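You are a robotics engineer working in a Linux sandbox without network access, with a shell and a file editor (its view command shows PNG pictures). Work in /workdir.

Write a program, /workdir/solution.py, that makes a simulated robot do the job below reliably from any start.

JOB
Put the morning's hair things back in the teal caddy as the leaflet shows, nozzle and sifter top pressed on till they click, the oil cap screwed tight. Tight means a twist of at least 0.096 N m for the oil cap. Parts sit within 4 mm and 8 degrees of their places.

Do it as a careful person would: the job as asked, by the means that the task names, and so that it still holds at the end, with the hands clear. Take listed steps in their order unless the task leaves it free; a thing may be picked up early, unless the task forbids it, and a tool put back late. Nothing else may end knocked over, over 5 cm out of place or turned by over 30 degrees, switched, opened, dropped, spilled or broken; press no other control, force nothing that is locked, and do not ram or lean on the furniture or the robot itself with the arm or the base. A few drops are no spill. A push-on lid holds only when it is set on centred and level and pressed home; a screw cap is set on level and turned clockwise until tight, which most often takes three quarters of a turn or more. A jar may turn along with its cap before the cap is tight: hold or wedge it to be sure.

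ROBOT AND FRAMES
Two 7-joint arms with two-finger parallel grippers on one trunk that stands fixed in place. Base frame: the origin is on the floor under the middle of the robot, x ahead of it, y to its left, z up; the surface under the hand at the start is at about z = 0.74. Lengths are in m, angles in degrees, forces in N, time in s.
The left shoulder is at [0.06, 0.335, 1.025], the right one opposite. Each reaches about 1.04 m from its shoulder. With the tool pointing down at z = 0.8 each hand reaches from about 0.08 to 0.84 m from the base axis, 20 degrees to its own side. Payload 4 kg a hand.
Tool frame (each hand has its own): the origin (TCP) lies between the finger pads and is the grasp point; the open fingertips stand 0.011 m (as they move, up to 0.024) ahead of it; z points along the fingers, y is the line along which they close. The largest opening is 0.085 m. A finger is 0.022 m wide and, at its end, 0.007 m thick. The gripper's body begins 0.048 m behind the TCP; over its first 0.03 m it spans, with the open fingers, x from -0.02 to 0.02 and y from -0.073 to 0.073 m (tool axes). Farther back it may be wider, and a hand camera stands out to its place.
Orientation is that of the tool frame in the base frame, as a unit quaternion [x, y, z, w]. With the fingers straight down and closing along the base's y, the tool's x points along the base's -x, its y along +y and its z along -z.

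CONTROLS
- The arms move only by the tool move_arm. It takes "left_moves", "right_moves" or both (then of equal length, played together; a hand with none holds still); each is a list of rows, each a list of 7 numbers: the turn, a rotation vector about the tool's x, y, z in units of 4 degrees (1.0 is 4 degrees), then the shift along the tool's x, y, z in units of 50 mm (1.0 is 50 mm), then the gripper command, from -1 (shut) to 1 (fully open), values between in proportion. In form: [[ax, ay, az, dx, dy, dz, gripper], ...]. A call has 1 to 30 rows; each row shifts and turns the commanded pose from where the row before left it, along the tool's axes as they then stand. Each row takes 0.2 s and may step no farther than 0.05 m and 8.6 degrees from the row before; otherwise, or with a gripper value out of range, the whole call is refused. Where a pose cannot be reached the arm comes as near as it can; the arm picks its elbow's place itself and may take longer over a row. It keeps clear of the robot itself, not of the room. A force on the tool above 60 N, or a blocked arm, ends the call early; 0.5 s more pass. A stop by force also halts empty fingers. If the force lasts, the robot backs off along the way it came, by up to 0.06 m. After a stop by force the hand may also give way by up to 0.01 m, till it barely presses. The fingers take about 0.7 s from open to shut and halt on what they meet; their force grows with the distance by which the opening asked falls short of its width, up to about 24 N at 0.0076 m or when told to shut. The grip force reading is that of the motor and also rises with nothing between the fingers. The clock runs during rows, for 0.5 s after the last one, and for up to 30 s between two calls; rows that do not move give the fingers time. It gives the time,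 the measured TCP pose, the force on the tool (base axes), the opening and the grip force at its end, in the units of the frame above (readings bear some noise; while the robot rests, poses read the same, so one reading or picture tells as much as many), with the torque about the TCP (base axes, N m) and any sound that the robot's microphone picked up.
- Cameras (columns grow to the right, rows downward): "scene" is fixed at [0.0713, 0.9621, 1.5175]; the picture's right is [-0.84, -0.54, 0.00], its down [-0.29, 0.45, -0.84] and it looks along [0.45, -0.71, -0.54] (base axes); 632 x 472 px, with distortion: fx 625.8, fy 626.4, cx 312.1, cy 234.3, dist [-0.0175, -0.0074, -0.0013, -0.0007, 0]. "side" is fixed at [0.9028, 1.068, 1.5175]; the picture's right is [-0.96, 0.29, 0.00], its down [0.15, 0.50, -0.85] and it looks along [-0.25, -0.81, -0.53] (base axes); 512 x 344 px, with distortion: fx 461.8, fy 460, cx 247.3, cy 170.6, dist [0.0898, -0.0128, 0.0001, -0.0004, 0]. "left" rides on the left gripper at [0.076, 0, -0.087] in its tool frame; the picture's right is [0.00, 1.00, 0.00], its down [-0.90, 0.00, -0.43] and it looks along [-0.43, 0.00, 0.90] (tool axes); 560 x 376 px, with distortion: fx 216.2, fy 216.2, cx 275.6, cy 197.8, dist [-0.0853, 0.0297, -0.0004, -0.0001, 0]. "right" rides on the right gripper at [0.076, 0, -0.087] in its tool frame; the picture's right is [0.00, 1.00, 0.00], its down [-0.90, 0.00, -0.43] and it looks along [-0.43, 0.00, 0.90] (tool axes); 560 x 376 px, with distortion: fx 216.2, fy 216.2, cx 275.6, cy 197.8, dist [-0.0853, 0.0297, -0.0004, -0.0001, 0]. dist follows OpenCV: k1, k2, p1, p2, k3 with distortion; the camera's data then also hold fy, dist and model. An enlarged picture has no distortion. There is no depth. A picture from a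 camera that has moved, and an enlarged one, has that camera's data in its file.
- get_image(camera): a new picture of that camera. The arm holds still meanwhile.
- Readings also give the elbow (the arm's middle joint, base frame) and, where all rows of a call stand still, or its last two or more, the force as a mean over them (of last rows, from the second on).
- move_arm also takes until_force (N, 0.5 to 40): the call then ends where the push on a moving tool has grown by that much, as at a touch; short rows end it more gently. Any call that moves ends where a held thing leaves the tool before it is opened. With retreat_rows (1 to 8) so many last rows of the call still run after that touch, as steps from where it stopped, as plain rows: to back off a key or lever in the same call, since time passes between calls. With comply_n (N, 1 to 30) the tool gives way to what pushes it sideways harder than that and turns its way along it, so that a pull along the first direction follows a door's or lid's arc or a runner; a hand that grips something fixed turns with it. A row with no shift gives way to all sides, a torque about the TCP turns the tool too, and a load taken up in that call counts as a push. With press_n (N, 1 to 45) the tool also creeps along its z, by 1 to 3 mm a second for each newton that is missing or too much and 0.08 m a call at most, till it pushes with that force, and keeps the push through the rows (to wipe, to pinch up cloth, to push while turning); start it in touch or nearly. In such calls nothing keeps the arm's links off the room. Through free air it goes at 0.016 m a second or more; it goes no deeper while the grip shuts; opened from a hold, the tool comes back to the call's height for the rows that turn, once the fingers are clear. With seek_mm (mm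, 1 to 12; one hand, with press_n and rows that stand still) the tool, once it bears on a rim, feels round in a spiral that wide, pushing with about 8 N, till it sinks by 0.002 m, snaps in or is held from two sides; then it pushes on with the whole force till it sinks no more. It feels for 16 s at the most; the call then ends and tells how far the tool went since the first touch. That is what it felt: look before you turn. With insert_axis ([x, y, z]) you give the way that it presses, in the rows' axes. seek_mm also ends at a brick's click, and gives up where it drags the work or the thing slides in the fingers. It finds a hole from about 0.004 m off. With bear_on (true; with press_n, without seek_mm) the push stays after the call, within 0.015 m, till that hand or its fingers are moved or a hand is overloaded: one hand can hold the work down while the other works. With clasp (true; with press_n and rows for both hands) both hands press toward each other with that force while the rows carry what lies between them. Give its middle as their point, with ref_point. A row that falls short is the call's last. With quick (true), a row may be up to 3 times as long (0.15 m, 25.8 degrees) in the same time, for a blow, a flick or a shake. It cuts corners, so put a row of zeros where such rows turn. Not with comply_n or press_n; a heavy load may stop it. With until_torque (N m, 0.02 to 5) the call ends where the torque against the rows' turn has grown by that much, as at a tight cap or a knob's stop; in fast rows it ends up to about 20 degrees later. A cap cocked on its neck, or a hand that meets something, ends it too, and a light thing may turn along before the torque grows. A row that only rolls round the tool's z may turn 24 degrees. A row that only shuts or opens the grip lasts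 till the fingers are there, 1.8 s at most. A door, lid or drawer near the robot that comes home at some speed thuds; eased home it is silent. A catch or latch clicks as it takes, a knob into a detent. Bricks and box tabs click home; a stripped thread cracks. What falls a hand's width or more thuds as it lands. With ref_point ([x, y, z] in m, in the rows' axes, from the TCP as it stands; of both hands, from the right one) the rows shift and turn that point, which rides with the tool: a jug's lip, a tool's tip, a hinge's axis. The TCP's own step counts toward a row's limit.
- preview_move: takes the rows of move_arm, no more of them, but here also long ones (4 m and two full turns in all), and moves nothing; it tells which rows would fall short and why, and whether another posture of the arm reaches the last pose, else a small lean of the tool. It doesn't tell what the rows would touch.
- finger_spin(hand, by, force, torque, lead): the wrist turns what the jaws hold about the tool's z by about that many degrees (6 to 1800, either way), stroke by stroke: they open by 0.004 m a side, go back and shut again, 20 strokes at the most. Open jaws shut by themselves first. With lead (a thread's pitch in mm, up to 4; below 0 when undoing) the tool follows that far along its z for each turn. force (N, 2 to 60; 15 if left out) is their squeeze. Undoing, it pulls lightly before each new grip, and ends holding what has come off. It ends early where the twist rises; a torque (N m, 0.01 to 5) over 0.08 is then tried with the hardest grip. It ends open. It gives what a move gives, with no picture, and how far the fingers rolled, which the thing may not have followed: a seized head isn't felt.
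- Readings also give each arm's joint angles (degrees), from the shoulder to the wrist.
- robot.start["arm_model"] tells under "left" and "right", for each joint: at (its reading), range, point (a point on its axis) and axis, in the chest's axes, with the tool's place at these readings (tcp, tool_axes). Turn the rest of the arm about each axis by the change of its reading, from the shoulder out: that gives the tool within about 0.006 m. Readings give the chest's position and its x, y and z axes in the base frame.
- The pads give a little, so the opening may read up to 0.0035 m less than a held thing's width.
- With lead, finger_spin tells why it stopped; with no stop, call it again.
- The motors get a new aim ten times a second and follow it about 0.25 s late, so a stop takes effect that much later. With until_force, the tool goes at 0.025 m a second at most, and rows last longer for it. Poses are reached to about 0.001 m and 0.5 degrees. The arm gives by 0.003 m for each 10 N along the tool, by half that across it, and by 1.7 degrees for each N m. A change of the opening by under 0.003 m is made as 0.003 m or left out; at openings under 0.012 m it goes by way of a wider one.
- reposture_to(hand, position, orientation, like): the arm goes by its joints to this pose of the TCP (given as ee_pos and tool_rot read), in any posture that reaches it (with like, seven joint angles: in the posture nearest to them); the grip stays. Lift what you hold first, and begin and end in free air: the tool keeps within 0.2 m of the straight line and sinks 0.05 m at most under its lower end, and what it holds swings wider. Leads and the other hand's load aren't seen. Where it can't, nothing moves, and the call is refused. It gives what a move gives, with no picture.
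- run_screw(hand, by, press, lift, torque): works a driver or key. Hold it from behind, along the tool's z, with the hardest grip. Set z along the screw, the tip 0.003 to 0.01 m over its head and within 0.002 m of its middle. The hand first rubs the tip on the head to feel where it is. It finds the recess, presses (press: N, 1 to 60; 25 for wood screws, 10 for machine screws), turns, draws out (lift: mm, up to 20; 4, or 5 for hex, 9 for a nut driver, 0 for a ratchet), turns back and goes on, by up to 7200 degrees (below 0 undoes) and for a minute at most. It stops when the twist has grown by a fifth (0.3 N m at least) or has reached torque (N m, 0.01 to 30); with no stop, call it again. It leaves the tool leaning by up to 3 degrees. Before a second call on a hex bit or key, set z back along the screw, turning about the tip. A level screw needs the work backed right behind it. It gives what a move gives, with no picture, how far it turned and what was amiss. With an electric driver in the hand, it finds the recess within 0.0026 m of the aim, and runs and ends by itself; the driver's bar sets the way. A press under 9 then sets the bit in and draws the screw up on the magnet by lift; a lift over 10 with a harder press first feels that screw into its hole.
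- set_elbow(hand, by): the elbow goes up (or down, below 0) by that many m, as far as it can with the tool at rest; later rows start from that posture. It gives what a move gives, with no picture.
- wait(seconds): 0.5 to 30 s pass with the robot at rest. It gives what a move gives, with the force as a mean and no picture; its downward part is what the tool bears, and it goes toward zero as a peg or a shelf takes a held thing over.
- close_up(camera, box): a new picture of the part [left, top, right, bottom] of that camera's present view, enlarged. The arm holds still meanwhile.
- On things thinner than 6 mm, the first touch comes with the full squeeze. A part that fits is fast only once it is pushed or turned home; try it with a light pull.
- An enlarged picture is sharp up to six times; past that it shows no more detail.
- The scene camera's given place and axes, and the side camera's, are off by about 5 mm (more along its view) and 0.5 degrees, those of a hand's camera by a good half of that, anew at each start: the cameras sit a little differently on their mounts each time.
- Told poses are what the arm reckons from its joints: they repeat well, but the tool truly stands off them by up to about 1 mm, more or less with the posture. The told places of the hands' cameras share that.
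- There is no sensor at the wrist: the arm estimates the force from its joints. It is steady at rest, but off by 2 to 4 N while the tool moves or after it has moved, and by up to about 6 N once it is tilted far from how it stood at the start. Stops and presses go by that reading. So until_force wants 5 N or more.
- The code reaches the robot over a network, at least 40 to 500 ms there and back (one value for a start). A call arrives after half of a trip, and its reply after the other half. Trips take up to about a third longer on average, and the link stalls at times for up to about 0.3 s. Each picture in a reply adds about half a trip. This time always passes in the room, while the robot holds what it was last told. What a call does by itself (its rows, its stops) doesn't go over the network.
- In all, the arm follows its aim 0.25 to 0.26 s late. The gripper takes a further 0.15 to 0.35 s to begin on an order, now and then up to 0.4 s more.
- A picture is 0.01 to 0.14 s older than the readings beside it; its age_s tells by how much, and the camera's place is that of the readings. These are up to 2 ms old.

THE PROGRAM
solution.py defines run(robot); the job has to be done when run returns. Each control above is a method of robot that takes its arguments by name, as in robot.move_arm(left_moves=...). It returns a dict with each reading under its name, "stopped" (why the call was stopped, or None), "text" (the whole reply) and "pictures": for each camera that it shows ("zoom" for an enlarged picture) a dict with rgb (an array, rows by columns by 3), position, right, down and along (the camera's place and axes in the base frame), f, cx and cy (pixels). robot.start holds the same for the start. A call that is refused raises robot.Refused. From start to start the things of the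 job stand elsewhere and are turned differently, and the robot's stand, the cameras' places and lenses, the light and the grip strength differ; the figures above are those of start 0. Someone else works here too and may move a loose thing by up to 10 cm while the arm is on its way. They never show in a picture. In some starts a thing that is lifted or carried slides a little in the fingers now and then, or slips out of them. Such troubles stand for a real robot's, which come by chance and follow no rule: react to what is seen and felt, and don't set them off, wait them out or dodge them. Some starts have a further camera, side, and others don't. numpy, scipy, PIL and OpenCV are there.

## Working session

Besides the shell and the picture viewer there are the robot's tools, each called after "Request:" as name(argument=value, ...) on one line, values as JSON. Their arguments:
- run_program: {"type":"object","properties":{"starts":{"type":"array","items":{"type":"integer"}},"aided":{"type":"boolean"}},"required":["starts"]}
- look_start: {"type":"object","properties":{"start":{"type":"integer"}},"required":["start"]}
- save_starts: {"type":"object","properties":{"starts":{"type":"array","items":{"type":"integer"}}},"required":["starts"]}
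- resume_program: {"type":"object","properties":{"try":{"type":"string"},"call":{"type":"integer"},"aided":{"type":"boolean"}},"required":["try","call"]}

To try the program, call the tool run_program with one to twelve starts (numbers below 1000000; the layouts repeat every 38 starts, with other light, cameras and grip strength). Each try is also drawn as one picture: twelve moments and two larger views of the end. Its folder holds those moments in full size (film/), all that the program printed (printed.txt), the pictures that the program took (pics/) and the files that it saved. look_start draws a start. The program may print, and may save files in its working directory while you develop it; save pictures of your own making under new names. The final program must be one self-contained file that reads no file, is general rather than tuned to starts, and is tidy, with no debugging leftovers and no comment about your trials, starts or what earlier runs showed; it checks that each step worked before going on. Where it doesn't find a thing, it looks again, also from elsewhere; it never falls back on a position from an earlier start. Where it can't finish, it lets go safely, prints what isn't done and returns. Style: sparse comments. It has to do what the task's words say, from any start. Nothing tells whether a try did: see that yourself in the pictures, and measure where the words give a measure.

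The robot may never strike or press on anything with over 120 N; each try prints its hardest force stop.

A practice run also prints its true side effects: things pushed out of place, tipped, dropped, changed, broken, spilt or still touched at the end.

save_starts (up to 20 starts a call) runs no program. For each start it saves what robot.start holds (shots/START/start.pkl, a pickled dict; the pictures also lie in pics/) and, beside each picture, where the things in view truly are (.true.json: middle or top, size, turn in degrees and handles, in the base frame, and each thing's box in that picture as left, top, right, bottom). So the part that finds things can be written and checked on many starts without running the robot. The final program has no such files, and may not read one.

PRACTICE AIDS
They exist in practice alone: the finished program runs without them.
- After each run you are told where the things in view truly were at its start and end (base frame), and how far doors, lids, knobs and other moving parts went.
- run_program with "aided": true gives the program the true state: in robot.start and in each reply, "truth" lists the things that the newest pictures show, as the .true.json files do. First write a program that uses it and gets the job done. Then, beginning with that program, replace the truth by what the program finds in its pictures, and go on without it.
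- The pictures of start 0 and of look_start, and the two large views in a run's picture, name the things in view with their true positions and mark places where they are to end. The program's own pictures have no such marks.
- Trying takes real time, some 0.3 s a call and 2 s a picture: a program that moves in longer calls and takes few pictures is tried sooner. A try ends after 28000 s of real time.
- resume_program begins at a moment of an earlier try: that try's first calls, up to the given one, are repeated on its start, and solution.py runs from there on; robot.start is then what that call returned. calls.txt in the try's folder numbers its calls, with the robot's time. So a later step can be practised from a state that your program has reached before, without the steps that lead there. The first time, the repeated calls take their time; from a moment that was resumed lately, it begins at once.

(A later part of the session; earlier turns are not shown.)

```bash
cd /workdir && cat src/e_plan.py
```

```text
# ---------------------------------------------------------------- planning

class Planner:
    """Knows what stands where, and chooses grips, viewpoints and paths that keep clear of it."""

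    def __init__(self, arms):
        self.arms = arms
        self.caddy, self.board, self.items = catalogue()
        self.fence_in(740, -370, 2000)
        self.fences.append((pose(at=(700, 0, TABLE)), np.array([450, 900, 135]), 0))

    def fence_in(self, back, right, left):
        """Stand-ins for what surrounds the things: the leaning leaflet, the wall and the rollers."""
        self.back = back
        leaflet = pose((0, 20, 0), (back, 0, TABLE)) @ pose(at=(100, 0, 140))
        wall = min(right - 100, -470, self.arms[1].pose[Y, 3] - 110)
        self.fences = [(leaflet, np.array([100, 1500, 145]), 0),
                       (pose(at=(500, wall - 100, 1000)), np.array([1000, 100, 1000]), 0),
                       (pose(at=(700, left + 300, TABLE)), np.array([250, 300, 64]), 0)]

    def other(self, arm):
        return self.arms[arm is self.arms[0]]

    def ground(self, points):
        if self.board.local is None:
            return TABLE
        flat = np.concatenate([points[..., :2], np.full_like(points[..., 2:], TABLE)], -1)
        return TABLE + 6 * (box_distance(flat, self.board.boxes()[0]) < 6)

    def room(self, arm, centres, radii, skip=()):
        """Each sphere's distance from the things and the other arm, and its height over the table."""
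        boxes = self.fences + [box for thing in (self.caddy, *self.items) if thing.local is not None
                               and thing is not arm.held and thing not in skip for box in thing.boxes()]
        gap = np.min([box_distance(centres, box) for box in boxes], 0)
        if self.other(arm) not in skip:
            others, sizes = self.other(arm).spheres(load=False)
            squares = np.sum(centres ** 2, -1)[..., None] + np.sum(others ** 2, -1) - 2 * centres @ others.T
            gap = np.minimum(gap, np.min(np.sqrt(np.abs(squares)) - sizes * 1.3, -1))
        return gap - radii, centres[..., Z] - radii - self.ground(centres)

    def rate(self, arm, tools, opening=None, skip=(), load=True, cost=0):
        """Add the cost of each tool pose: infinite where it is out of reach or touches something."""
        cost = cost + np.zeros(len(tools))
        open_ = np.flatnonzero(np.isfinite(cost))
        if len(open_):
            joints = arm.natural(tools[open_])
            cost[open_] += arm.strain(joints)
            joints, open_ = joints[np.isfinite(cost[open_])], open_[np.isfinite(cost[open_])]
        if len(open_):
            gap, height = (values.min(-1) for values in
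                           self.room(arm, *arm.spheres(joints, opening, tools[open_], load), skip))
            cost[open_] += np.where((gap > 2) & (height > 1), (np.maximum(0, 25 - gap) / 7) ** 2, np.inf)
        return cost

    def rate_grips(self, arm, thing, tools, grips, lift, cost):
        """The cost of gripping at these poses, of backing off from them and of lifting straight up."""
        skip = thing, self.other(arm), None if thing.parent is self.caddy else thing.parent
        return np.max([self.rate(arm, poses, grips.width + 2 * PLAY, skip, False, cost) for poses in (
            tools, tools @ along(Z, -grips.back), along(Z, lift) @ tools)], 0)

    def rate_pick(self, arm, thing, T):
        grips = thing.grips_at(T)
        tools = T @ grips.poses
        steep = np.where(tools[:, Z, Z] < -0.78, grips.cost + (tools[:, Z, Y] / 0.1) ** 2, np.inf)
        return self.rate_grips(arm, thing, tools, grips, self.lift(thing, T), steep)

    def lift(self, thing, T):
        return 25 + thing.depth * (norm(T[:3, 3] - thing.seat[:3, 3]) < thing.depth + 10)

    def rate_place(self, arm, thing):
        """For each top grip, the cost of the best way to bring the thing to its seat."""
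        grips = thing.top
        cost = self.rate_grips(arm, thing, thing.seat @ grips.poses, grips, thing.depth + HOVER, grips.cost)
        alike = (grips.pitch[:, None] == grips.pitch) & ((grips.spin[:, None] - grips.spin) % thing.symmetry == 0)
        return np.where(alike, cost, np.inf).min(1)

    def choose_pick(self, thing, T, places=None):
        """The hand and grip that get the thing home most easily: at once, by a handover, or by setting it down."""
        places = places or {arm: self.rate_place(arm, thing) for arm in self.arms}
        grips, options = thing.grips_at(T), []
        for arm in self.arms:
            onward = places[arm] if grips is thing.top else places[self.other(arm)].min()
            cost = self.rate_pick(arm, thing, T) + np.minimum(onward if thing.facing_known else np.inf, DETOUR)
            cost += np.abs(np.nan_to_num(arm.natural(T @ grips.poses)[:, 6]) - arm.joints[6]) / 150
            options.append((cost.min() - arm.side * T[Y, 3] / 150, arm, cost.argmin()))
        cost, arm, k = min(options, key=lambda option: option[0])
        return cost, arm, grips, grips.poses[k]

    def choose_seat(self, arm, thing):
        """The turn on its seat with which the held thing is best brought home, or None."""
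        spins = np.arange(0, 360, thing.symmetry)
        tools = thing.seat @ about(Z, spins) @ inv(thing.local)
        cost = self.rate_grips(arm, thing, tools, thing.top, thing.depth + HOVER, 0)
        cost += np.abs(np.nan_to_num(arm.natural(tools)[:, 6]) - arm.joints[6]) / 100
        return spins[cost.argmin()] if np.isfinite(cost.min()) else None

    def choose_stand(self, arm, thing, rest):
        """Where and how turned to set the held thing down, so that it is easy to go on from there."""
        x, y = grid(np.arange(400, 640, 30), np.arange(-300, 360, 30))
        spots = pose(at=np.c_[x, y, np.zeros(len(x))])
        spots = spots[np.argsort(np.hypot(x - 470, y - np.clip(self.caddy.pose[Y, 3], -50, 100)))]
        places, options = {hand: self.rate_place(hand, thing) for hand in self.arms}, []
        for spin in np.arange(0, 360, 30):
            poses = spots @ about(Z, spin) @ rest
            skin = apply(poses, thing.skin)
            free = self.room(arm, skin, 0, [self.other(arm)])[0].min(1) > 30
            free &= box_distance(skin, self.board.boxes()[0]).min(1) > 20
            poses = poses[free & (skin[..., X].min(1) > 335)][:20]
            tools = poses @ inv(thing.local)
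            cost = self.rate_grips(arm, thing, tools, arm.grips, 25, np.arange(len(poses)) / 4)
            if np.isfinite(cost).any():
                T = poses[cost.argmin()]
                options.append((cost.min() + min(self.choose_pick(thing, T, places)[0], 3 * DETOUR), T))
        if not options:
            raise Trouble(f'there is no room to set the {thing.name} down')
        return min(options, key=lambda option: option[0])[1]

    def choose_handover(self, giver, thing):
        """The giver's pose and the taker's grip for passing the thing from a side grip to a top grip, or None."""
        taker, grips = self.other(giver), thing.top
        hand, holding = hand_spheres(grips.width + 2 * PLAY), hand_spheres(giver.opening)
        gaps = norm(apply(thing.local @ grips.poses, hand[:, :3])[:, :, None] - holding[:, :3], axis=-1)
        gaps = (gaps - hand[:, 3, None] - holding[:, 3]).min((1, 2))
        onward = self.rate_place(taker, thing) + np.where(gaps > 1, (np.maximum(0, 12 - gaps) / 3) ** 2, np.inf)
        tilt, heading, roll, y, z = grid((30, 50, 70, 90), (50, 90, 130), np.arange(0, 360, 20), (-90, 0, 90), (910, 1000))
        tools = (pose(at=np.c_[np.full(len(y), 450), y, z]) @ about(Z, -giver.side * heading)
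                 @ about(Y, 180 - tilt) @ about(Z, roll))
        own = self.rate(giver, tools, skip=[taker], cost=(z - 910) / 45)
        own = self.rate(giver, tools @ along(Z, -70), 85, [taker], False, own)
        options = []
        for k in np.argsort(onward)[:6]:
            takes = tools @ thing.local @ grips.poses[k]
            cost = own + onward[k]
            for back in (0, grips.back):
                cost = self.rate(taker, takes @ along(Z, -back), 85, [thing, giver], False, cost)
            options.append((cost.min(), tools[cost.argmin()], grips.poses[k]))
        cost, tool, grip = min(options, key=lambda option: option[0])
        return (tool, grip) if np.isfinite(cost) else None

    def choose_view(self, arm, point, distance, liking):
        """A tool pose from which the camera sees the point. liking: a cost from the rays and the joint angles."""
        spin, pitch, ahead, aside, farther = grid(np.arange(0, 360, 20), (-25, 0, 25), (2, 16), (-30, 0, 30), (1, 1.3, 1.7))
        tools = about(Z, spin) @ about(Y, 180 + pitch)
        rays = np.c_[-np.tan(np.radians(ahead)), np.tan(np.radians(aside)), np.ones(len(spin))]
        rays = (tools[:, :3, :3] @ rays[..., None])[..., 0] / norm(rays, axis=1, keepdims=True)
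        tools[:, :3, 3] = point - distance * farther[:, None] * rays - tools[:, :3, :3] @ arm.lens[:3, 3]
        joints = np.nan_to_num(arm.natural(tools))
        cost = liking(rays, joints) + 8 * (farther - 1) + np.abs(joints - arm.joints).max(1) / 100
        cost = self.rate(arm, tools, cost=cost + 10 * (tools[:, X, 3] < 300))
        return cost.min(), tools[cost.argmin()]

    def choose_arc(self, thing):
        """The hand, its first grip and the angle for the longest easy clockwise stroke about the thing's axis."""
        grips, options = thing.top, []
        for arm in self.arms:
            tools = thing.seat @ grips.poses
            cost, rolls = self.rate_grips(arm, thing, tools, grips, 0, grips.cost), arm.natural(tools)[:, 6]
            for pitch in np.unique(grips.pitch):
                ring = np.flatnonzero(grips.pitch == pitch)[::-1]
                for first, length in zip(*grid(range(len(ring)), range(4, 15))):
                    arc = np.take(ring, range(first, first + length), mode='wrap')
                    if np.abs(np.diff(rolls[arc])).max() < 60:
                        options.append((cost[arc].max() + 100 / length, arm, arc))
        cost, arm, arc = min(options, key=lambda option: option[0], default=(np.inf, None, None))
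        if np.isinf(cost):
            raise Trouble(f'neither hand can turn the {thing.name}')
        return arm, grips.poses[arc[0]], 15 * (len(arc) - 1)

    def route(self, arm, goal):
        """Joint angles, row by row, for a way up, across and down to the goal."""
        def raised(tool, height, reach):
            tool = along(Z, max(0, height - tool[Z, 3])) @ tool
            wrist = apply(tool, [arm.wrist])[0] - arm.shoulder
            beyond = 1 - np.sqrt(max(reach ** 2 - wrist[Z] ** 2, 200 ** 2)) / norm(wrist[:2])
            return pose(at=-max(0, beyond) * wrist * [1, 1, 0]) @ tool

        distance, angle = apart(arm.aim, goal)
        near = distance < 130 and angle < 30
        level = max(arm.aim[Z, 3], goal[Z, 3], 0 if near or arm.held else 905)
        best = -np.inf, None
        for rise, reach in [(-400, 800)] * int(near) + [(r, 722) for r in (0, 30, 60, 100, 150)] + [
                (r, reach) for reach in (650, 560) for r in (0, 50, 100, 160, 220)]:
            stops = arm.natural(np.array([arm.aim, raised(arm.aim, level + rise, reach),
                                          raised(goal, level + rise, reach), goal]))
            stops[0] = np.where(np.isnan(stops[0]), arm.joints, stops[0])
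            if np.isnan(stops).any():
                continue
            for k, like in (0, arm.joints), (1, stops[0]), (2, stops[3]):
                stops[k, 6] = like[6] + wrap(stops[k, 6] - like[6])
            joints = self.sampled(arm, stops, 20, 5)
            tools = arm.forward(joints)[0]
            gap = np.minimum(*self.room(arm, *arm.spheres(joints, max(arm.opening, arm.asked))))
            gone = np.r_[0, np.cumsum(np.dot((1, 2), apart(tools[:-1], tools[1:])))][:, None]
            needed = np.minimum(np.minimum(gap[0] + gone / 4, gap[-1] + (gone[-1] - gone) / 4), 25) - 3
            if np.min(gap - needed) > best[0]:
                best = np.min(gap - needed), stops
            if best[0] > 0:
                break
        if best[0] < -14:
            raise Trouble(f'there is no clear way for the {arm.name} hand')
        return self.sampled(arm, best[1], 30 if arm.held else 42, 7.6)

    @staticmethod
    def sampled(arm, stops, stride, turn):
        """Evenly spaced postures from stop to stop."""
        path = [stops[:1]]
        for a, b in zip(stops, stops[1:]):
            shares = np.linspace(0, 1, 13)
            tools = arm.forward(a + np.outer(shares, b - a))[0]
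            distance, angle = apart(tools[:-1], tools[1:])
            gone = np.r_[0, np.cumsum(np.maximum(distance / stride, angle / turn))]
            marks = np.linspace(0, gone[-1], int(gone[-1] + 0.95) + 1)[1:]
            path.append(a + np.outer(np.interp(marks, gone, shares), b - a))
        return np.vstack(path)
```

```bash
cd /workdir && cat src/f_job.py
```

```text
# ---------------------------------------------------------------- the job

class Job(Planner):
    def __init__(self, robot):
        super().__init__([Arm(robot, 'left'), Arm(robot, 'right')])
        self.robot = robot
        self.first = {name: View(picture, Camera(), self.spheres()) for name, picture in robot.start['pictures'].items()}
        self.fixed = [name for name in self.first if name not in ('left', 'right')]
        for arm in self.arms:
            arm.lens = inv(arm.pose) @ self.first[arm.name].told
        self.views = list(self.first.values())
        self.active = None

    def spheres(self):
        centres, radii = zip(*(arm.spheres(load=False) for arm in self.arms))
        return np.vstack(centres), np.hstack(radii)

    def around(self, thing):
        return [(other, other.pose) for other in (self.caddy, *self.items)
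                if other is not thing and other.local is not None]

    # Moving about

    def travel(self, arm, goal, opening=None):
        """Go to a pose through free air, with the other arm out of the way unless it holds something."""
        if not self.other(arm).held:
            self.park(self.other(arm))
        self.drive(arm, goal, opening)

    def drive(self, arm, goal, opening=None):
        asked, arm.asked = arm.asked, arm.asked if opening is None else min(opening, 85)
        try:
            planned = self.route(arm, goal)[1:]
        except Trouble:
            arm.asked = asked
            raise
        least = 0
        while len(planned):
            tools, pivots, _ = arm.forward(planned)
            joints = arm.follow(tools)
            links = self.room(arm, *arm.spheres(joints))[0][:, -14:].min(1)
            drift = norm(arm.forward(joints)[1][:, 3] - pivots[:, 3], axis=1)
            fine = (drift < 70) | ((drift < 125) & (links > 25) & np.isfinite(arm.strain(joints)))
            count = len(tools) if fine.all() else max(fine.argmin(), least)
            if count:
                arm.move(tools[:count])
                if arm.stopped:
                    raise Trouble(f'the {arm.name} arm was stopped on its way')
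            planned, least = planned[count:], 5
            if len(planned):
                arm.raise_elbow()
        arm.go(goal, 2.5)
        if abs(arm.opening - arm.asked) > 3 and not arm.held:
            arm.grip(arm.asked)

    def park(self, arm):
        spot = np.array([310, 340 * arm.side, 1070])
        if norm(arm.pose[:3, 3] - spot) > 20:
            joints = arm.natural(pose((0, 180, 0), spot))
            joints[6] = np.clip(arm.joints[6], -120, 120)
            self.drive(arm, arm.forward(joints)[0])

    # Looking

    def look(self, name, points=None):
        """A picture from a camera, enlarged to the given points if there are any."""
        first, arm = self.first[name], next((arm for arm in self.arms if arm.name == name), None)
        if points is None:
            picture = self.robot.get_image(camera=name)['pictures'][name]
        else:
            lens = copy(first)
            lens.told = arm.pose @ arm.lens if arm else first.told
            pixels = np.clip(lens.project(points), 0, lens.size)
            half = lens.size * np.clip(np.max(np.ptp(pixels, axis=0) / lens.size) * 0.55, 0.11, 0.5)
            centre = np.clip((pixels.min(0) + pixels.max(0)) / 2, half, lens.size - half)
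            box = [int(value) for value in (*centre - half, *centre + half)]
            picture = self.robot.close_up(camera=name, box=box)['pictures']['zoom']
        if arm:
            arm.pose = from_axes([picture[key] for key in ('right', 'down', 'along')], picture['position']) @ inv(arm.lens)
        return View(picture, first.camera, self.spheres())

    def look_at(self, name, thing, margin=12):
        points = apply(thing.pose, thing.skin if thing in self.items else thing.points)
        return self.look(name, np.vstack([points + way * margin for way in (*np.eye(3), *-np.eye(3))]))

    def look_from(self, point, distance, liking=lambda rays, joints: 0, arms=None):
        """Bring a hand's camera to bear on a point; returns that hand."""
        options = [(*self.choose_view(arm, point, distance, liking), arm) for arm in arms or self.arms]
        cost, tool, arm = min(options, key=lambda option: option[0] - option[2].side * point[Y] / 100)
        if np.isinf(cost):
            raise Trouble('no camera can be brought to bear')
        self.travel(arm, tool, 85)
        return arm

    def sweep(self, point):
        """Enlarged pictures of the table around a point."""
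        arm = self.look_from(point, 380)
        return [self.look(arm.name), self.look(arm.name, point + 170 * np.vstack([np.eye(3)[:2], -np.eye(3)[:2]]))]

    def search(self, thing, views, near=None):
        """Find a thing in these pictures, or else in new ones from all over the table."""
        spots = [np.array([x, y, TABLE]) for x in (450, 720) for y in (-400, -130, 130, 400)]
        near = self.caddy.centre if near is None and thing is not self.caddy else near
        if near is not None:
            spots = [np.r_[near[:2], TABLE]] + sorted(spots, key=lambda point: norm(point - near))
        for point in spots + [None]:
            score, T = spot(views, thing, self.possible(thing))
            if score > (0.3 if point is not None else 0.2):
                thing.base, thing.local = None, T
                return views
            if point is not None:
                views = views + self.sweep(point)
        raise Trouble(f'the {thing.name} was not found')

    def possible(self, thing):
        def allowed(T):
            centre = (T @ thing.middle)[:3, 3]
            taken = any(norm(centre - other.centre) < 18 for other, _ in self.around(thing))
            if self.board.local is not None and thing in self.items:
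                beyond = box_distance(np.r_[centre[:2], TABLE + 3], self.board.boxes()[0])
                raised = apply(T, thing.points)[:, Z].min() > TABLE + 3
                taken |= beyond > 8 if raised else beyond < -2 and thing.colour is not None
            return on_table(T) and not taken and (centre[X] < self.back + 100 or len(self.fences) > 3)
        return allowed

    def calibrate(self):
        """Find the caddy, and by looking at it from several sides, how each camera sits on its mount."""
        caddy = self.caddy
        self.views = self.search(caddy, self.views)
        close = []
        for arm in sorted(self.arms, key=lambda arm: arm.side * caddy.pose[Y, 3]):
            for k, roll in enumerate(np.sign(arm.joints[6]) * np.array([125, 45, -45, -125])):
                self.look_from(caddy.centre, 330, lambda rays, joints: ((joints[:, 6] - roll) / 25) ** 2 + sum(
                    3 * np.exp(-angle_between(rays, caddy.centre - view.eye) / 20)
                    for view in close if view.camera is self.first[arm.name].camera), [arm])
                self.views.append(self.look(arm.name))
                close.append(self.look_at(arm.name, caddy, 8))
        for arm in self.arms:
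            self.park(arm)
        close += [self.look_at(name, caddy, 25) for name in self.fixed]
        start = climb(self.views, caddy, caddy.pose)[1]
        trials = [[fit([view], caddy, start @ about(Z, flip), (5, 5, 2, 0.4, 0.4, 2)) for view in close] for flip in (0, 180)]
        matches = np.array([[edge_match([view], caddy, T) for view, T in zip(close, poses)] for poses in trials])
        flip = matches.sum(1).argmax()
        corners = np.transpose(grid((-120, 0, 120), (-70, 70), (14, 50)))
        seen = [(view, view.project(apply(T, corners))) for view, T, match in zip(close, trials[flip], matches[flip])
                if match > 0.75 * np.median(matches[flip])]

        def misses(x):
            caddy.pose = start @ about(Z, 180 * flip) @ pose((0, 0, x[2]), (x[0], x[1], 0))
            for first, error in zip(self.first.values(), x[3:].reshape(-1, 6)):
                first.camera.mount = pose(0.35 * error[:3], 3.5 * error[3:])
            return np.r_[x[3:], np.ravel([(view.project(apply(caddy.pose, corners)) - pixels)
                                          / view.scale(caddy.centre) for view, pixels in seen])]

        misses(least_squares(misses, np.zeros(3 + 6 * len(self.first)), loss='soft_l1').x)

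    def survey(self):
        for y in (-230, 280):
            self.views += self.sweep(np.array([620, y, TABLE]))
        for thing in self.board, *self.items:
            self.views = self.search(thing, self.views)
        points = np.vstack([apply(thing.pose, thing.points) for thing in (self.caddy, self.board, *self.items)])
        self.fence_in(points[:, X].max() + 10, points[:, Y].min(), points[:, Y].max() + 35)

    def notice(self, views):
        """Catch up with loose things that are no longer where they were."""
        for thing in self.caddy, *self.items:
            if thing.base is None and thing.local is not None and sum(
                    evidence(view, thing, thing.pose)[1] for view in views) > 0.4:
                old, allowed = support(views, thing, thing.pose), self.possible(thing)
                if old < 0.25:
                    score, T = spot(views, thing, lambda T: allowed(T) and norm(T[:3, 3] - thing.pose[:3, 3]) < 140)
                    if score > max(0.33, old + 0.2):
                        thing.pose = T

    def measure(self, thing, views):
        """Fit the thing to close pictures, trying each way round that looks much the same from afar."""
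        T, others = thing.pose, self.around(thing)
        if thing.grips_at(T) is thing.side:
            spread, turns = (3, 3, 3, 3, 3, 3), [np.eye(4)]
            if thing.step == 360:
                turns += [about(axis, 180) for axis in (X, Y, Z)]
        else:
            spread, turns = (3, 3, 3, 0.2, 0.2, 12 if thing.step else 0.01), [np.eye(4)]
        starts = [climb(views, thing, T @ thing.middle @ turn @ inv(thing.middle)) for turn in turns]
        starts = sorted(starts, key=lambda pair: -pair[0])[:2]
        poses = [fit(views, thing, T, spread, others=others) for _, T in starts]
        scores = [min(edge_match([view], thing, T, others) for view in views) for T in poses]
        T = poses[np.argmax(scores)]
        if max(scores) < 0.4 or support(views, thing, T) < 0.2:
            thing.lost = True
            raise Trouble(f'the {thing.name} is not where it was thought to be')
        thing.pose = T
        if thing.step == 90:
            self.read_label(thing, views)

    def read_label(self, bottle, views):
        """Turn the bottle's frame so that its labels are on its front and back."""
        x, z = grid(np.arange(-10, 11, 4), np.arange(25, 65, 4))
        votes = 0
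        for view, quarter in product(views, range(4)):
            T = bottle.pose @ about(Z, 90 * quarter)
            points = apply(T, np.c_[x, np.full(len(x), -20), z])
            pixels = view.project(points[view.visible(points, [(bottle, T), *self.around(bottle)])])
            facing = max(0, -T[:3, Y] @ (view.eye - points[0]) / norm(view.eye - points[0]) - 0.1)
            votes += (-1) ** quarter * facing * np.sum(0.5 - view.at(view.mask(bottle.colour, False), pixels))
        bottle.pose = bottle.pose @ about(Z, 90 * (votes < 0))

    def read_print(self, shaker, views):
        """Turn the shaker's frame so that its flower is at the front, or else its least seen side."""
        angles = np.arange(0, 360, 3)
        spin, z = grid(angles, np.arange(46, 68, 1.5))
        outward = np.c_[np.sin(np.radians(spin)), -np.cos(np.radians(spin)), np.zeros(len(z))]
        points = apply(shaker.pose, 21 * outward + np.outer(z, (0, 0, 1)))
        ink, weight = np.zeros((2, len(z)))
        for view in views:
            facing = np.cos(np.radians(angle_between(outward @ shaker.pose[:3, :3].T, view.eye - points)))
            seen = (facing > 0.2) & view.visible(points, self.around(shaker))
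            red, green, _ = (view.at(view.rgb, view.project(points)) / view.camera.white + 10).T
            share = seen * (facing - 0.2) * min(view.scale(shaker.centre), 2)
            ink, weight = ink + share * np.clip((red / green - 1.08) / 0.15, 0, 1), weight + share
        ink, weight = (values.reshape(len(angles), -1).mean(1) for values in (ink / (weight + 0.01), weight))
        peak = angles[gaussian_filter1d(ink, 5, mode='wrap').argmax()]
        offsets = wrap(angles - peak)
        near = np.abs(offsets) < 42
        found = ink[near].mean() > 0.12
        shaker.facing_known = found and weight[near].min() > 0.1
        turn = (peak + np.average(offsets[near], weights=ink[near]) if found
                else angles[gaussian_filter1d(weight, 10, mode='wrap').argmin()])
        shaker.pose = shaker.pose @ about(Z, turn)

    def measure_held(self, arm, views, looseness=1.0):
        thing = arm.held
        spread = np.array([3, 0.4, 4, 0.5, 4, 0.7]) * [looseness, 1, looseness, 1, looseness, 1]
        T = fit(views, thing, thing.pose, spread, arm.pose, self.around(thing))
        if edge_match(views, thing, T, self.around(thing)) > 0.4:
            thing.pose = T
            return True
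        return False

    def measure_seat(self, thing, view):
        """Fit the caddy, and the thing's parent in it, to a close picture."""
        caddy, parent = self.caddy, thing.parent
        caddy.pose = fit([view], caddy, caddy.pose, (2, 2, 0.6, 0.05, 0.05, 0.3), thing.seat, self.around(caddy))
        if edge_match([view], caddy, caddy.pose, self.around(caddy)) < 0.3:
            caddy.lost = True
            raise Trouble('the caddy is not where it was')
        if parent is not caddy:
            parent.pose = fit([view], parent, parent.pose, (0.5, 0.5, 0.2, 0.6, 0.6, 1), parent.pose, self.around(parent))

    # Handling

    def inspect(self, thing):
        """Look closely from above and from the hand's place before the grip; returns the hand and its grip."""
        if not thing.facing_known:
            self.find_print(thing)
        views = []
        for _ in range(4):
            cost, arm, grips, grip = self.choose_pick(thing, thing.pose)
            if np.isinf(cost):
                raise Trouble(f'neither hand can get at the {thing.name}')
            hover, opening = thing.pose @ grip @ along(Z, -grips.back), grips.width + 2 * PLAY
            if not views:
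                shifts = np.array([(-65, 0, -30), (-45, 55, -30), (-45, -55, -30), (0, 75, -20), (0, -75, -20),
                                   (-65, 0, -70), (0, 75, -70), (0, -75, -70), (60, 0, -20), (0, 0, -60), (0, 0, 0)])
                tools = hover @ pose(at=shifts)
                self.travel(arm, tools[self.rate(arm, tools, 85, [self.other(arm)], cost=np.arange(11)).argmin()], 85)
                before = thing.pose
                self.notice([self.look(arm.name), self.look('scene')])
                if apart(before, thing.pose)[0] < 25:
                    views = [self.look_at(arm.name, thing, 20)]
                    thing.pose = climb(views, thing, thing.pose)[1]
                continue
            self.travel(arm, hover, max(opening, 70))
            views = views[:1] + [self.look_at(arm.name, thing)]
            before = thing.pose
            self.measure(thing, views)
            # The same grip serves if the thing's frame has only been turned by the measurement.
            tools = thing.pose @ grips.poses
            distance, angle = apart(before @ grip, tools)
            k = np.argmin(distance + angle)
            if grips is thing.grips_at(thing.pose) and distance[k] + angle[k] < 30:
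                cost = self.rate_pick(arm, thing, thing.pose)
                if np.isfinite(cost[k]):
                    return arm, grips, grips.poses[k]
        raise Trouble(f'no good grip on the {thing.name} was found')

    def find_print(self, shaker):
        views = list(self.views)
        self.read_print(shaker, views)
        for attempt in range(4):
            front = -shaker.pose[:3, Y]
            arm = self.look_from(shaker.centre, 210, lambda rays, joints: 25 * np.maximum(rays @ front + 0.6, 0))
            self.notice([self.look(arm.name), self.look('scene')])
            views = views[-attempt:] * bool(attempt) + [self.look_at(arm.name, shaker, 20)]
            self.measure(shaker, views[-2:])
            self.read_print(shaker, views)
            if shaker.facing_known:
                return

    def close_on(self, arm, thing, grips, grip):
        tool = thing.pose @ grip
        arm.asked = grips.width + 2 * PLAY
        arm.move([tool @ along(Z, -grips.back + 8)])
        arm.go(tool @ along(Z, -grips.back + 12), 0.8)
        if arm.feel(tool) > 3:
            raise Trouble(f'the fingers met something on their way to the {thing.name}')
        arm.grip(0)
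        if abs(arm.opening - grips.width) > 4:
            thing.lost = not thing.base
            raise Trouble(f'the fingers did not close on the {thing.name}')
        arm.grips, arm.width = grips, arm.opening

    def take(self, arm, thing):
        """From now on the thing rides between the pads, which have centred it."""
        thing.ride_on(arm)
        arm.held = thing
        thing.local = along(Y, -apply(thing.local, [(0, 0, np.clip(inv(thing.local)[Z, 3], 0, thing.height))])[0, Y]) @ thing.local

    def pick(self, thing):
        arm, grips, grip = self.inspect(thing)
        lift = self.lift(thing, thing.pose)
        self.close_on(arm, thing, grips, grip)
        self.take(arm, thing)
        arm.move([along(Z, 4) @ arm.aim, along(Z, lift) @ arm.aim], 15)

    def release(self, arm):
        width, back = arm.grips.width, arm.grips.back
        arm.let_go()
        arm.grip(width + 2 * PLAY)
        arm.move([arm.aim @ along(Z, -8), arm.aim @ along(Z, -back)], 25)

    def set_down(self, arm):
        thing = arm.held
        self.measure_held(arm, [self.look_at(arm.name, thing)])
        # Of the ways in which it can rest, take the one that keeps the tool most nearly upright.
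        rests = np.array([rests[0] for rests in thing.rests])
        if not thing.step or arm.grips is thing.side:
            rests = (rests[:, None] @ about(Z, np.arange(0, 360, 90 if thing.step == 90 else 360 if thing.step else 5))).reshape(-1, 4, 4)
        rest = rests[(rests @ inv(thing.local))[:, Z, Z].argmin()]
        T = self.choose_stand(arm, thing, rest)
        self.travel(arm, along(Z, 25) @ T @ inv(thing.local))
        self.measure_held(arm, [self.look_at(arm.name, thing)])
        arm.feel(along(Z, -3) @ T @ inv(thing.local), 6)
        self.release(arm)
        thing.pose = T

    def hand_over(self, giver, tool, grip):
        thing, taker = giver.held, self.other(giver)
        self.travel(giver, tool)
        side = self.look_at(giver.name, thing)
        self.measure_held(giver, [side])
        self.travel(taker, thing.pose @ grip @ along(Z, -thing.top.back), max(thing.top.width + 2 * PLAY, 50))
        thing.pose = fit([side, self.look_at(taker.name, thing)], thing, thing.pose, (1.5, 1.5, 1.5, 0.7, 0.7, 0.7))
        self.close_on(taker, thing, thing.top, grip)
        giver.held = None
        self.take(taker, thing)
        giver.grip(giver.grips.width + 40)
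        giver.move([giver.aim @ along(Z, -70)], 25)
        taker.rest()
        taker.check_hold()
        views = [self.look_at(arm.name, thing) for arm in (giver, taker)]
        thing.pose = fit(views, thing, thing.pose, (2, 0.7, 2, 1, 2, 1), taker.pose)
        self.park(giver)

    def insert(self, arm, spin):
        thing = arm.held

        def tool(height):
            return along(Z, height) @ about_seat() @ inv(thing.local)

        def about_seat():
            return upright(thing.seat) @ about(Z, spin)

        self.travel(arm, tool(thing.depth + HOVER))
        for height, looseness in (HOVER, 1), (8, 0.3):
            arm.go(tool(thing.depth + height))
            mouth = thing.seat @ along(Z, min(thing.depth, 12) if thing.parent is not self.caddy else thing.depth)
            points = apply(mouth, np.transpose(grid((-45, 45), (-45, 45), (0,))))
            view = self.look(arm.name, np.vstack([points, apply(thing.pose, thing.skin[thing.skin[:, Z] < 90])]))
            self.measure_seat(thing, view)
            if not self.measure_held(arm, [view], looseness):
                raise Trouble(f'the {thing.name} does not sit in the fingers as it did')
        arm.go(tool(thing.depth + 4), 0.5)
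        arm.heard = ''
        arm.feel(tool(-2), 7, 6)
        clicks = thing.joint == 'click'
        short = thing.pose[Z, 3] - thing.seat[Z, 3]
        if clicks and not arm.clicked or short > 4:
            arm.press(26 if clicks else 10, 3 * (short > 4))
            short = thing.pose[Z, 3] - thing.seat[Z, 3]
            if not clicks and 4 < short < thing.depth - 3:
                arm.feel(along(Z, -short - 2) @ arm.aim, 10, 6)
        short = thing.pose[Z, 3] - thing.seat[Z, 3]
        if short > (thing.depth - 2 if clicks else 4) and not arm.clicked:
            arm.move([along(Z, thing.depth + HOVER - short) @ arm.aim], 15)
            raise Trouble(f'the {thing.name} did not go in')
        self.release(arm)
        thing.pose = about_seat()
        thing.ride_on(thing.parent)
        thing.placed, thing.fast = True, thing.joint is None or clicks and arm.clicked
        if thing.fast or not clicks:
            self.check_seated(arm, thing)

    def check_seated(self, arm, thing):
        """Look at a thing that should be on its seat; returns how far above it that is."""
        view, others = self.look_at(arm.name, thing, 20), self.around(thing)
        T = fit([view], thing, thing.pose, (0.7, 0.7, 3, 0.7, 0.7, 1.5), thing.pose, others)
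        if edge_match([view], thing, T, others) < 0.35 or apart(T, thing.pose)[0] > 4 + 8 * (not thing.fast):
            thing.ride_on(None)
            thing.lost, thing.placed = True, False
            raise Trouble(f'the {thing.name} does not sit in its place')
        return T[Z, 3] - thing.seat[Z, 3]

    def press_home(self, thing):
        """Press on a push-on part's top with shut fingers."""
        grips = thing.top
        tools = (pose(at=thing.seat[:3, 3]) @ along(Z, thing.height) @ about(Z, grips.spin)
                 @ about(Y, 180 + grips.pitch) @ along(Z, -fingertip(0)))
        costs = {arm: self.rate(arm, along(Z, 30) @ tools, 0, [self.other(arm)], cost=grips.cost) for arm in self.arms}
        arm = min(costs, key=lambda arm: costs[arm].min())
        tool = tools[costs[arm].argmin()]
        self.travel(arm, along(Z, 45) @ tool, 70)
        self.check_seated(arm, thing)
        arm.grip(0)
        arm.heard = ''
        arm.feel(along(Z, -2) @ tool)
        arm.press(34)
        arm.move([along(Z, 45) @ tool], 20)
        arm.grip(70)
        thing.fast = self.check_seated(arm, thing) < 1.5 or arm.clicked
        if not thing.fast:
            raise Trouble(f'the {thing.name} did not click')

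    def screw(self, cap):
        """Turn the cap clockwise, stroke by stroke, until it bears a twist well over the one asked for."""
        arm, grip, span = self.choose_arc(cap)
        self.travel(arm, cap.seat @ grip @ along(Z, -cap.top.back), 60)
        self.measure_seat(cap, self.look_at(arm.name, cap, 45))
        sunk, width = np.clip(-self.check_seated(arm, cap), 0, 5), cap.top.width
        seat, firm, slack = upright(cap.seat), 0, []

        def stroke(angles):
            return seat @ along(Z, -np.minimum(sunk + angles * THREAD / 360, 5.5)) @ about(Z, -angles) @ grip

        arm.asked = width + 2 * PLAY
        arm.feel(stroke(0))
        for _ in range(2400 // span):
            arm.go(stroke(0), 1.2)
            slack.append(arm.torque[Z])
            arm.grip(firm)
            if abs(arm.opening - width) > 4:
                raise Trouble('the fingers did not close on the oil cap')
            if arm.squeeze > 30:
                firm = width - 6.7
                arm.grip(firm)
            arm.move(stroke(np.linspace(0, span - 15, span // 8)[1:]), until_torque=0.2)
            gone, twists = wrap(-turn_of(arm.pose @ inv(stroke(0)))[Z] - 120) + 120, []
            if arm.stopped or sunk >= 5:
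                for more in 7, 14, 21:
                    arm.move([stroke(gone + more)])
                    twists.append(arm.torque[Z])
                gone += more
            arm.grip(width + 2 * PLAY)
            slack.append(arm.torque[Z])
            sunk = min(sunk + gone * THREAD / 360, 5)
            print('stroke', round(gone), np.round(twists, 2), round(np.mean(slack), 2), firm)
            if twists and np.mean(twists) - np.mean(slack) > 1.6 * TIGHT and sunk > 3:
                break
            arm.move(seat @ along(Z, -sunk) @ about(Z, np.linspace(-gone, 0, int(gone / 8) + 2)[1:]) @ grip)
        else:
            raise Trouble('the oil cap did not get tight')
        arm.move([arm.aim @ along(Z, -cap.top.back)], 25)
        cap.pose = cap.seat @ along(Z, -5)
        if self.check_seated(arm, cap) > -2:
            raise Trouble('the oil cap has not run down its thread')
        cap.fast = True

    def advance(self, thing):
        """Do the next thing that brings an item nearer to its place."""
        arm = next((arm for arm in self.arms if arm.held), None)
        if thing.placed:
            self.screw(thing) if thing.joint == 'screw' else self.press_home(thing)
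        elif arm is None:
            for lost in self.caddy, thing:
                if lost.lost:
                    near, lost.lost = lost.centre, False
                    self.views = self.search(lost, self.sweep(np.r_[near[:2], TABLE]) + [self.look('scene')], near)
            self.pick(thing)
        elif arm.grips is thing.top:
            spin = self.choose_seat(arm, thing) if thing.facing_known else None
            self.set_down(arm) if spin is None else self.insert(arm, spin)
        else:
            handover = self.choose_handover(arm, thing)
            self.hand_over(arm, *handover) if handover else self.set_down(arm)

    def recover(self):
        for arm in self.arms:
            if not arm.held and arm.pose[Z, 3] < 1000:
                arm.grip(max(arm.opening + 14, 40))
                arm.move([arm.aim @ along(Z, -50)], 20)

    def put(self, thing):
        troubles = 0
        for _ in range(20):
            try:
                self.advance(thing)
                if thing.placed and thing.fast:
                    return
            except Trouble as trouble:
                print(f'Trying again: {trouble}.')
                troubles += 1
                if troubles > 3:
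                    raise
                self.recover()
        raise Trouble(f'the {thing.name} could not be put back')

    def do(self):
        self.calibrate()
        self.survey()
        for thing in self.items:
            self.put(thing)
        for arm in self.arms:
            self.park(arm)


def run(robot):
    Job(robot).do()
```

```bash
cd /workdir && cat dev/dbg.py dev/lg.sh dev/sv.sh dev/t_meas.py dev/ed.py; cat solution.py; ls runs | tail -20; ls dev
```

```text
"""Debug wrapper: logs calls, saves overlays and job snapshots, compares with truth when aided."""
import sys, os, time, pickle, functools, traceback
sys.path[:0] = ['/workdir/dev', '/workdir']
import numpy as np, cv2
import main as M
from main import *
N={'caddy':'hair care caddy','wooden rest':'wooden rest','oil bottle':'coconut oil bottle','nozzle':'dripper nozzle','oil cap':'oil cap','powder shaker':'powder shaker','sifter top':'sifter top','hair band jar':'hair band jar','hairbrush':'small hairbrush','comb':'wide-tooth comb'}
np.set_printoptions(precision=1, suppress=True, linewidth=200)
S = dict(depth=0, t=0, call=0, truth={}, ov=0, job=None, log=None, snap=0)
def log(*a):
    if S['log']:
        print('%6.1f c%-3d' % (S['t'], S['call']), '  ' * S['depth'], *a, file=S['log'], flush=True)
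def note_truth(r):
    t = r.get('truth')
    if isinstance(t, dict): t = t.get('things', t)
    for x in t or []:
        if isinstance(x, dict): S['truth'][x['name']] = dict(x, at=S['t'])
class Proxy:
    def __init__(s, robot):
        s._r = robot; s.start = robot.start; s.Refused = robot.Refused; note_truth(robot.start)
    def __getattr__(s, name):
        if name.startswith('_'): raise AttributeError(name)
        f = getattr(s._r, name)
        def call(**k):
            S['call'] += 1
            d = ' '.join(f'{a}={len(v) if a.endswith("moves") else np.round(v,2).tolist() if not isinstance(v,str) else v}' for a, v in k.items())
            try: r = f(**k)
            except Exception as e:
                log('!!', name, d, 'REFUSED', e); raise
            S['t'] = r.get('time_s', S['t']); note_truth(r)
            h = 'left' if 'left_moves' in k or k.get('hand') == 'left' else 'right' if 'right_moves' in k or k.get('hand') == 'right' else None
            x = ''
            if h: x = f"-> {1000*np.array(r[h+'_ee_pos'])} o={1000*r[h+'_opening']:.1f} F={np.array(r[h+'_force'])} Tz={r[h+'_wrist_torque'][2]:.2f} q={np.round(r[h+'_joint angles']).astype(int)}"
            extra = [l for l in r.get('text', '').split('\n') if l.strip() and not l.startswith(('time_s', 'left_', 'right_', 'chest', 'truth'))]
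            log('>', name, d, x, ('STOP ' + str(r['stopped'])) if r.get('stopped') else '', '|'.join(extra)[:300] if name not in ('get_image', 'close_up') else '')
            return r
        return call
def err(th):
    tr = S['truth'].get(N[th.name])
    if tr is None or th.local is None: return ''
    T = th.pose; c = apply(T, [(th.points.min(0) + th.points.max(0)) / 2])[0]
    ye = wrap(np.degrees(np.arctan2(T[1, 0], T[0, 0])) - tr['yaw'], 360 if th.name in('caddy','powder shaker') else 180 if th.step == 90 else th.step) if th.step or th.name == 'powder shaker' else 0
    return f"[{th.name} at {c} err {c - 1000*np.array(tr['centre'])} yaw_err {ye:.1f} tilt {angle_between(T[:3,2],np.array([0,0,1.])):.1f}/{tr['tilt']} age {S['t']-tr['at']:.0f}]"
def draw(view, thing, T, im, colour, others=(), k=1):
    try: _, px, _ = view.outline(thing, T, others)
    except Exception: return
    for u, v in px[::2]: cv2.circle(im, (int((u + .5) * k * 8 - 4), int((v + .5) * k * 8 - 4)), 7, colour, -1, cv2.LINE_AA, 3)
def overlay(tag, views, items):
    ims = []
    for v in views[:4]:
        im = np.ascontiguousarray(v.rgb[..., ::-1]).copy()
        for th, T, col, others in items: draw(v, th, T, im, col, others)
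        ims.append(cv2.resize(im, (int(im.shape[1] * 376 / im.shape[0]), 376)))
    S['ov'] += 1; name = 'ov/%03d_%s.jpg' % (S['ov'], tag.replace(' ', '_'))
    cv2.imwrite(name, np.hstack(ims)); return name
def _vstate(s):
    d = dict(s.__dict__); d.pop('smooth'); d['masks'] = {}; d['rgb'] = cv2.imencode('.png', s.rgb)[1]; d['clear'] = np.packbits(s.clear); return d
def _vset(s, d):
    s.__dict__.update(d); s.rgb = cv2.imdecode(d['rgb'], 1); s.clear = np.unpackbits(d['clear'])[:s.rgb.shape[0]*s.rgb.shape[1]].reshape(s.rgb.shape[:2]) > 0
    s.smooth = cv2.GaussianBlur(np.log(s.rgb.astype(np.float32) + 25), (0, 0), 0.8)
View.__getstate__, View.__setstate__ = _vstate, _vset
View.__copy__ = lambda s: (lambda n: (n.__dict__.update(s.__dict__), n)[1])(object.__new__(View))
Arm.__getstate__ = lambda s: {k: v for k, v in s.__dict__.items() if k != 'robot'}
def snap(tag, job, args, keep=False):
    S['snap'] += 1; name = 'snap/%03d_%s.pkl' % (S['snap'], tag)
    state = {k: v for k, v in job.__dict__.items() if k != 'robot' and (keep or k not in ('views',))}
    try: pickle.dump((state, args, S['truth']), open(name, 'wb'))
    except Exception as e: return 'nosnap'
    return name
def load(name):
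    state, args, truth = pickle.load(open(name, 'rb')); job = object.__new__(Job); job.__dict__.update(state); S['truth'] = truth; S['job'] = job
    return job, args
def short(a):
    if isinstance(a, (Thing, Arm)): return a.name
    if isinstance(a, np.ndarray): return str(a[:3, 3] if a.shape == (4, 4) else a if a.size < 8 else a.shape)
    if isinstance(a, (tuple, list)): return '(' + ','.join(map(short, a[:5])) + ')'
    if isinstance(a, (float, np.floating)): return '%.2f' % a
    return str(a) if isinstance(a, (int, str, bool, type(None), np.integer, np.bool_)) else type(a).__name__
def traced(cls, name, snapped):
    f = getattr(cls, name)
    @functools.wraps(f)
    def g(self, *a, **k):
        if name.startswith('choose') and S.get('inplan'): return f(self, *a, **k)
        s = snap(name, self, a, name in ('survey', 'search', 'find_print')) if snapped else ''
        log(name, *map(short, a), s); S['depth'] += 1; t0 = time.process_time()
        if name.startswith('choose'): S['inplan'] = True
        try: r = f(self, *a, **k)
        except Exception as e:
            log('raised', type(e).__name__, e); raise
        finally:
            S['depth'] -= 1
            if name.startswith('choose'): S['inplan'] = False
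        things = [x for x in a if isinstance(x, Thing)] + [x.held for x in a if isinstance(x, Arm) and x.held]
        if name in ('calibrate', 'measure_seat'): things = [self.caddy] + [t.parent for t in things if t.parent is not self.caddy]
        if name == 'survey':
            for th in (self.caddy, self.board, *self.items): log('  ', err(th))
            for i in range(0, len(self.views), 4):
                overlay('survey', self.views[i:i+4], [(th, th.pose, (0, 0, 255), ()) for th in (self.caddy, self.board, *self.items)])
        if name == 'calibrate':
            for n, v in self.first.items(): log('  mount', n, turn_of(v.camera.mount).round(2).tolist(), v.camera.mount[:3, 3])
        if r is not None or things: log('=', name, short(r), 'cpu %.1f' % (time.process_time() - t0), *([] if name.startswith('choose') else map(err, things)))
        return r
    setattr(cls, name, g)
def install():
    if S.get('done'): return
    S['done'] = True
    quiet = {'spheres','around','look','look_at','possible','other','ground','room','rate','rate_grips','rate_pick','rate_place','lift','sampled','fence_in','park','travel','route','choose_view'}
    for cls in (Planner, Job):
        for name, f in list(vars(cls).items()):
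            if callable(f) and not isinstance(f, staticmethod) and not name.startswith('_') and name not in quiet:
                traced(cls, name, name.startswith(('measure', 'read_', 'choose', 'check', 'notice', 'survey')))
    route = Planner.route
    def r2(self, *a):
        try: return route(self, *a)
        except Trouble:
            log('route failed', snap('route', self, a)); raise
    Planner.route = r2
    fit0 = M.fit
    def fit2(views, thing, T, spread, axes=None, others=()):
        R = fit0(views, thing, T, spread, axes, others)
        n = overlay(thing.name, views, [(thing, T, (255, 128, 0), others), (thing, R, (0, 0, 255), others)])
        D = inv(T @ thing.middle) @ R @ thing.middle
        log('fit', thing.name, 'moved', D[:3, 3], turn_of(D), 'match', [round(float(edge_match([v], thing, R, others)), 2) for v in views], n)
        return R
    M.fit = fit2
def run(robot):
    for d in ('ov', 'snap'): os.makedirs(d, exist_ok=True)
    S.update(depth=0, t=0, call=0, truth={}, ov=0, snap=0, log=open('log.txt', 'w'))
    install(); t0 = time.time()
    try: M.run(Proxy(robot))
    except Exception:
        log(traceback.format_exc()); print(traceback.format_exc().strip().split('\n')[-1] if 'Trouble' in traceback.format_exc()[-200:] else traceback.format_exc()[-500:])
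    print('sim %.0f s, real %.0f s, calls %d' % (S['t'], time.time() - t0, S['call']))
def resume(robot, name):
    for d in ('ov', 'snap'): os.makedirs(d, exist_ok=True)
    S.update(depth=0, t=0, call=0, truth={}, ov=0, snap=0, log=open('log.txt', 'w'))
    install(); job, args = load(name); job.robot = Proxy(robot)
    job.views = getattr(job, 'views', [])
    for arm in job.arms: arm.robot = job.robot
    return job, args
#!/bin/sh
# usage: lg.sh TRY from_call to_call [all]
f=$(ls -d /workdir/runs/$1*|head -1)/log.txt
sed -E 's/ (left|right) joints allow a turn[^]]*\]//; s/; the commanded pose (is now the measured one|now lies on the row.s line, as far along as the tool got)//g; s/\|stopped in row.*//; s/stopped in row ([0-9]+) \((left|right) hand\): /r\1 /; s/the force on the tool changed by as much as was asked/touch/; s/snap\///; s/ cpu [0-9.]+//; s/ age 0//; s/ +/ /g; s/\[ /[/g; s/move_arm //; s/_moves//; s/ov\///; s/\.(jpg|pkl)//' $f | awk -v a=$2 -v b=$3 '{c=substr($2,2)+0; if ($2 ~ /^c[0-9]+$/ && c>=a && c<=b) print}' | uniq | if [ -z "$4" ]; then grep -vE ' (= )?(take|advance|close_on|release|measure_held|measure_seat|look_from|sweep|notice|drive|pick|inspect|recover) |> (close_up|get_image)|fit caddy|c[0-9]+ (measure|check_seated|choose_seat) ' | sed -E 's/ Tz=[-0-9.]+//'; else cat; fi | cut -d' ' -f3- | cut -c1-200
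#!/bin/sh
# survey errors per run
for d in /workdir/runs/$1*; do echo -n "$(basename $d): "; grep -E '^ *[0-9.]+ c[0-9]+ +\[' $d/log.txt | sed -E 's/.* \[([a-z ]+) at .* err (\[[^]]*\]) yaw_err ([-0-9.]+) tilt ([0-9.]+)\/([0-9]+).*/\1\2\3 /; s/(oil|powder|hair band|wooden) //; s/ +/ /g; s/\[ /[/; s/\.[0-9]?//g; s/-0/0/g' | tr -d '\n'; echo; done
import sys; sys.path.insert(0,'/workdir/dev')
from dbg import *
import glob
for f in sys.argv[1:]:
    job,a=load(f)
    try: job.measure(*a)
    except Trouble as e: print(e)
    print(f[-30:],err(a[0]))
def sub(f, a, b):
    s=open(f).read(); assert s.count(a)==1, (f, a, s.count(a)); open(f,'w').write(s.replace(a,b))
def between(f, a, b, new):
    s=open(f).read(); assert s.count(a)==1, (f, a, s.count(a)); i=s.index(a); j=s.index(b, i+1) if b else len(s); open(f,'w').write(s[:i]+new+s[j:])
A,B,C,D,E,F=['/workdir/src/'+n for n in ('a_geometry.py','b_vision.py','c_arm.py','d_things.py','e_plan.py','f_job.py')]
import sys
sys.path.insert(0, '/workdir/dev')
from dbg import run
003_start0
004_start0
005_start0
006_start0
007_start2
008_start31
009_start31
010_start31
011_start31
012_start31
013_start31
014_start31
015_start31
016_start0
016_start1
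016_start2
016_start4
__pycache__
dbg.py
ed.py
ex.py
fit_caddy.py
fit_parts.py
geo.py
kin.py
lg.sh
main.py
solution_dbg.py
sv.sh
t_meas.py
t_spot.py
```

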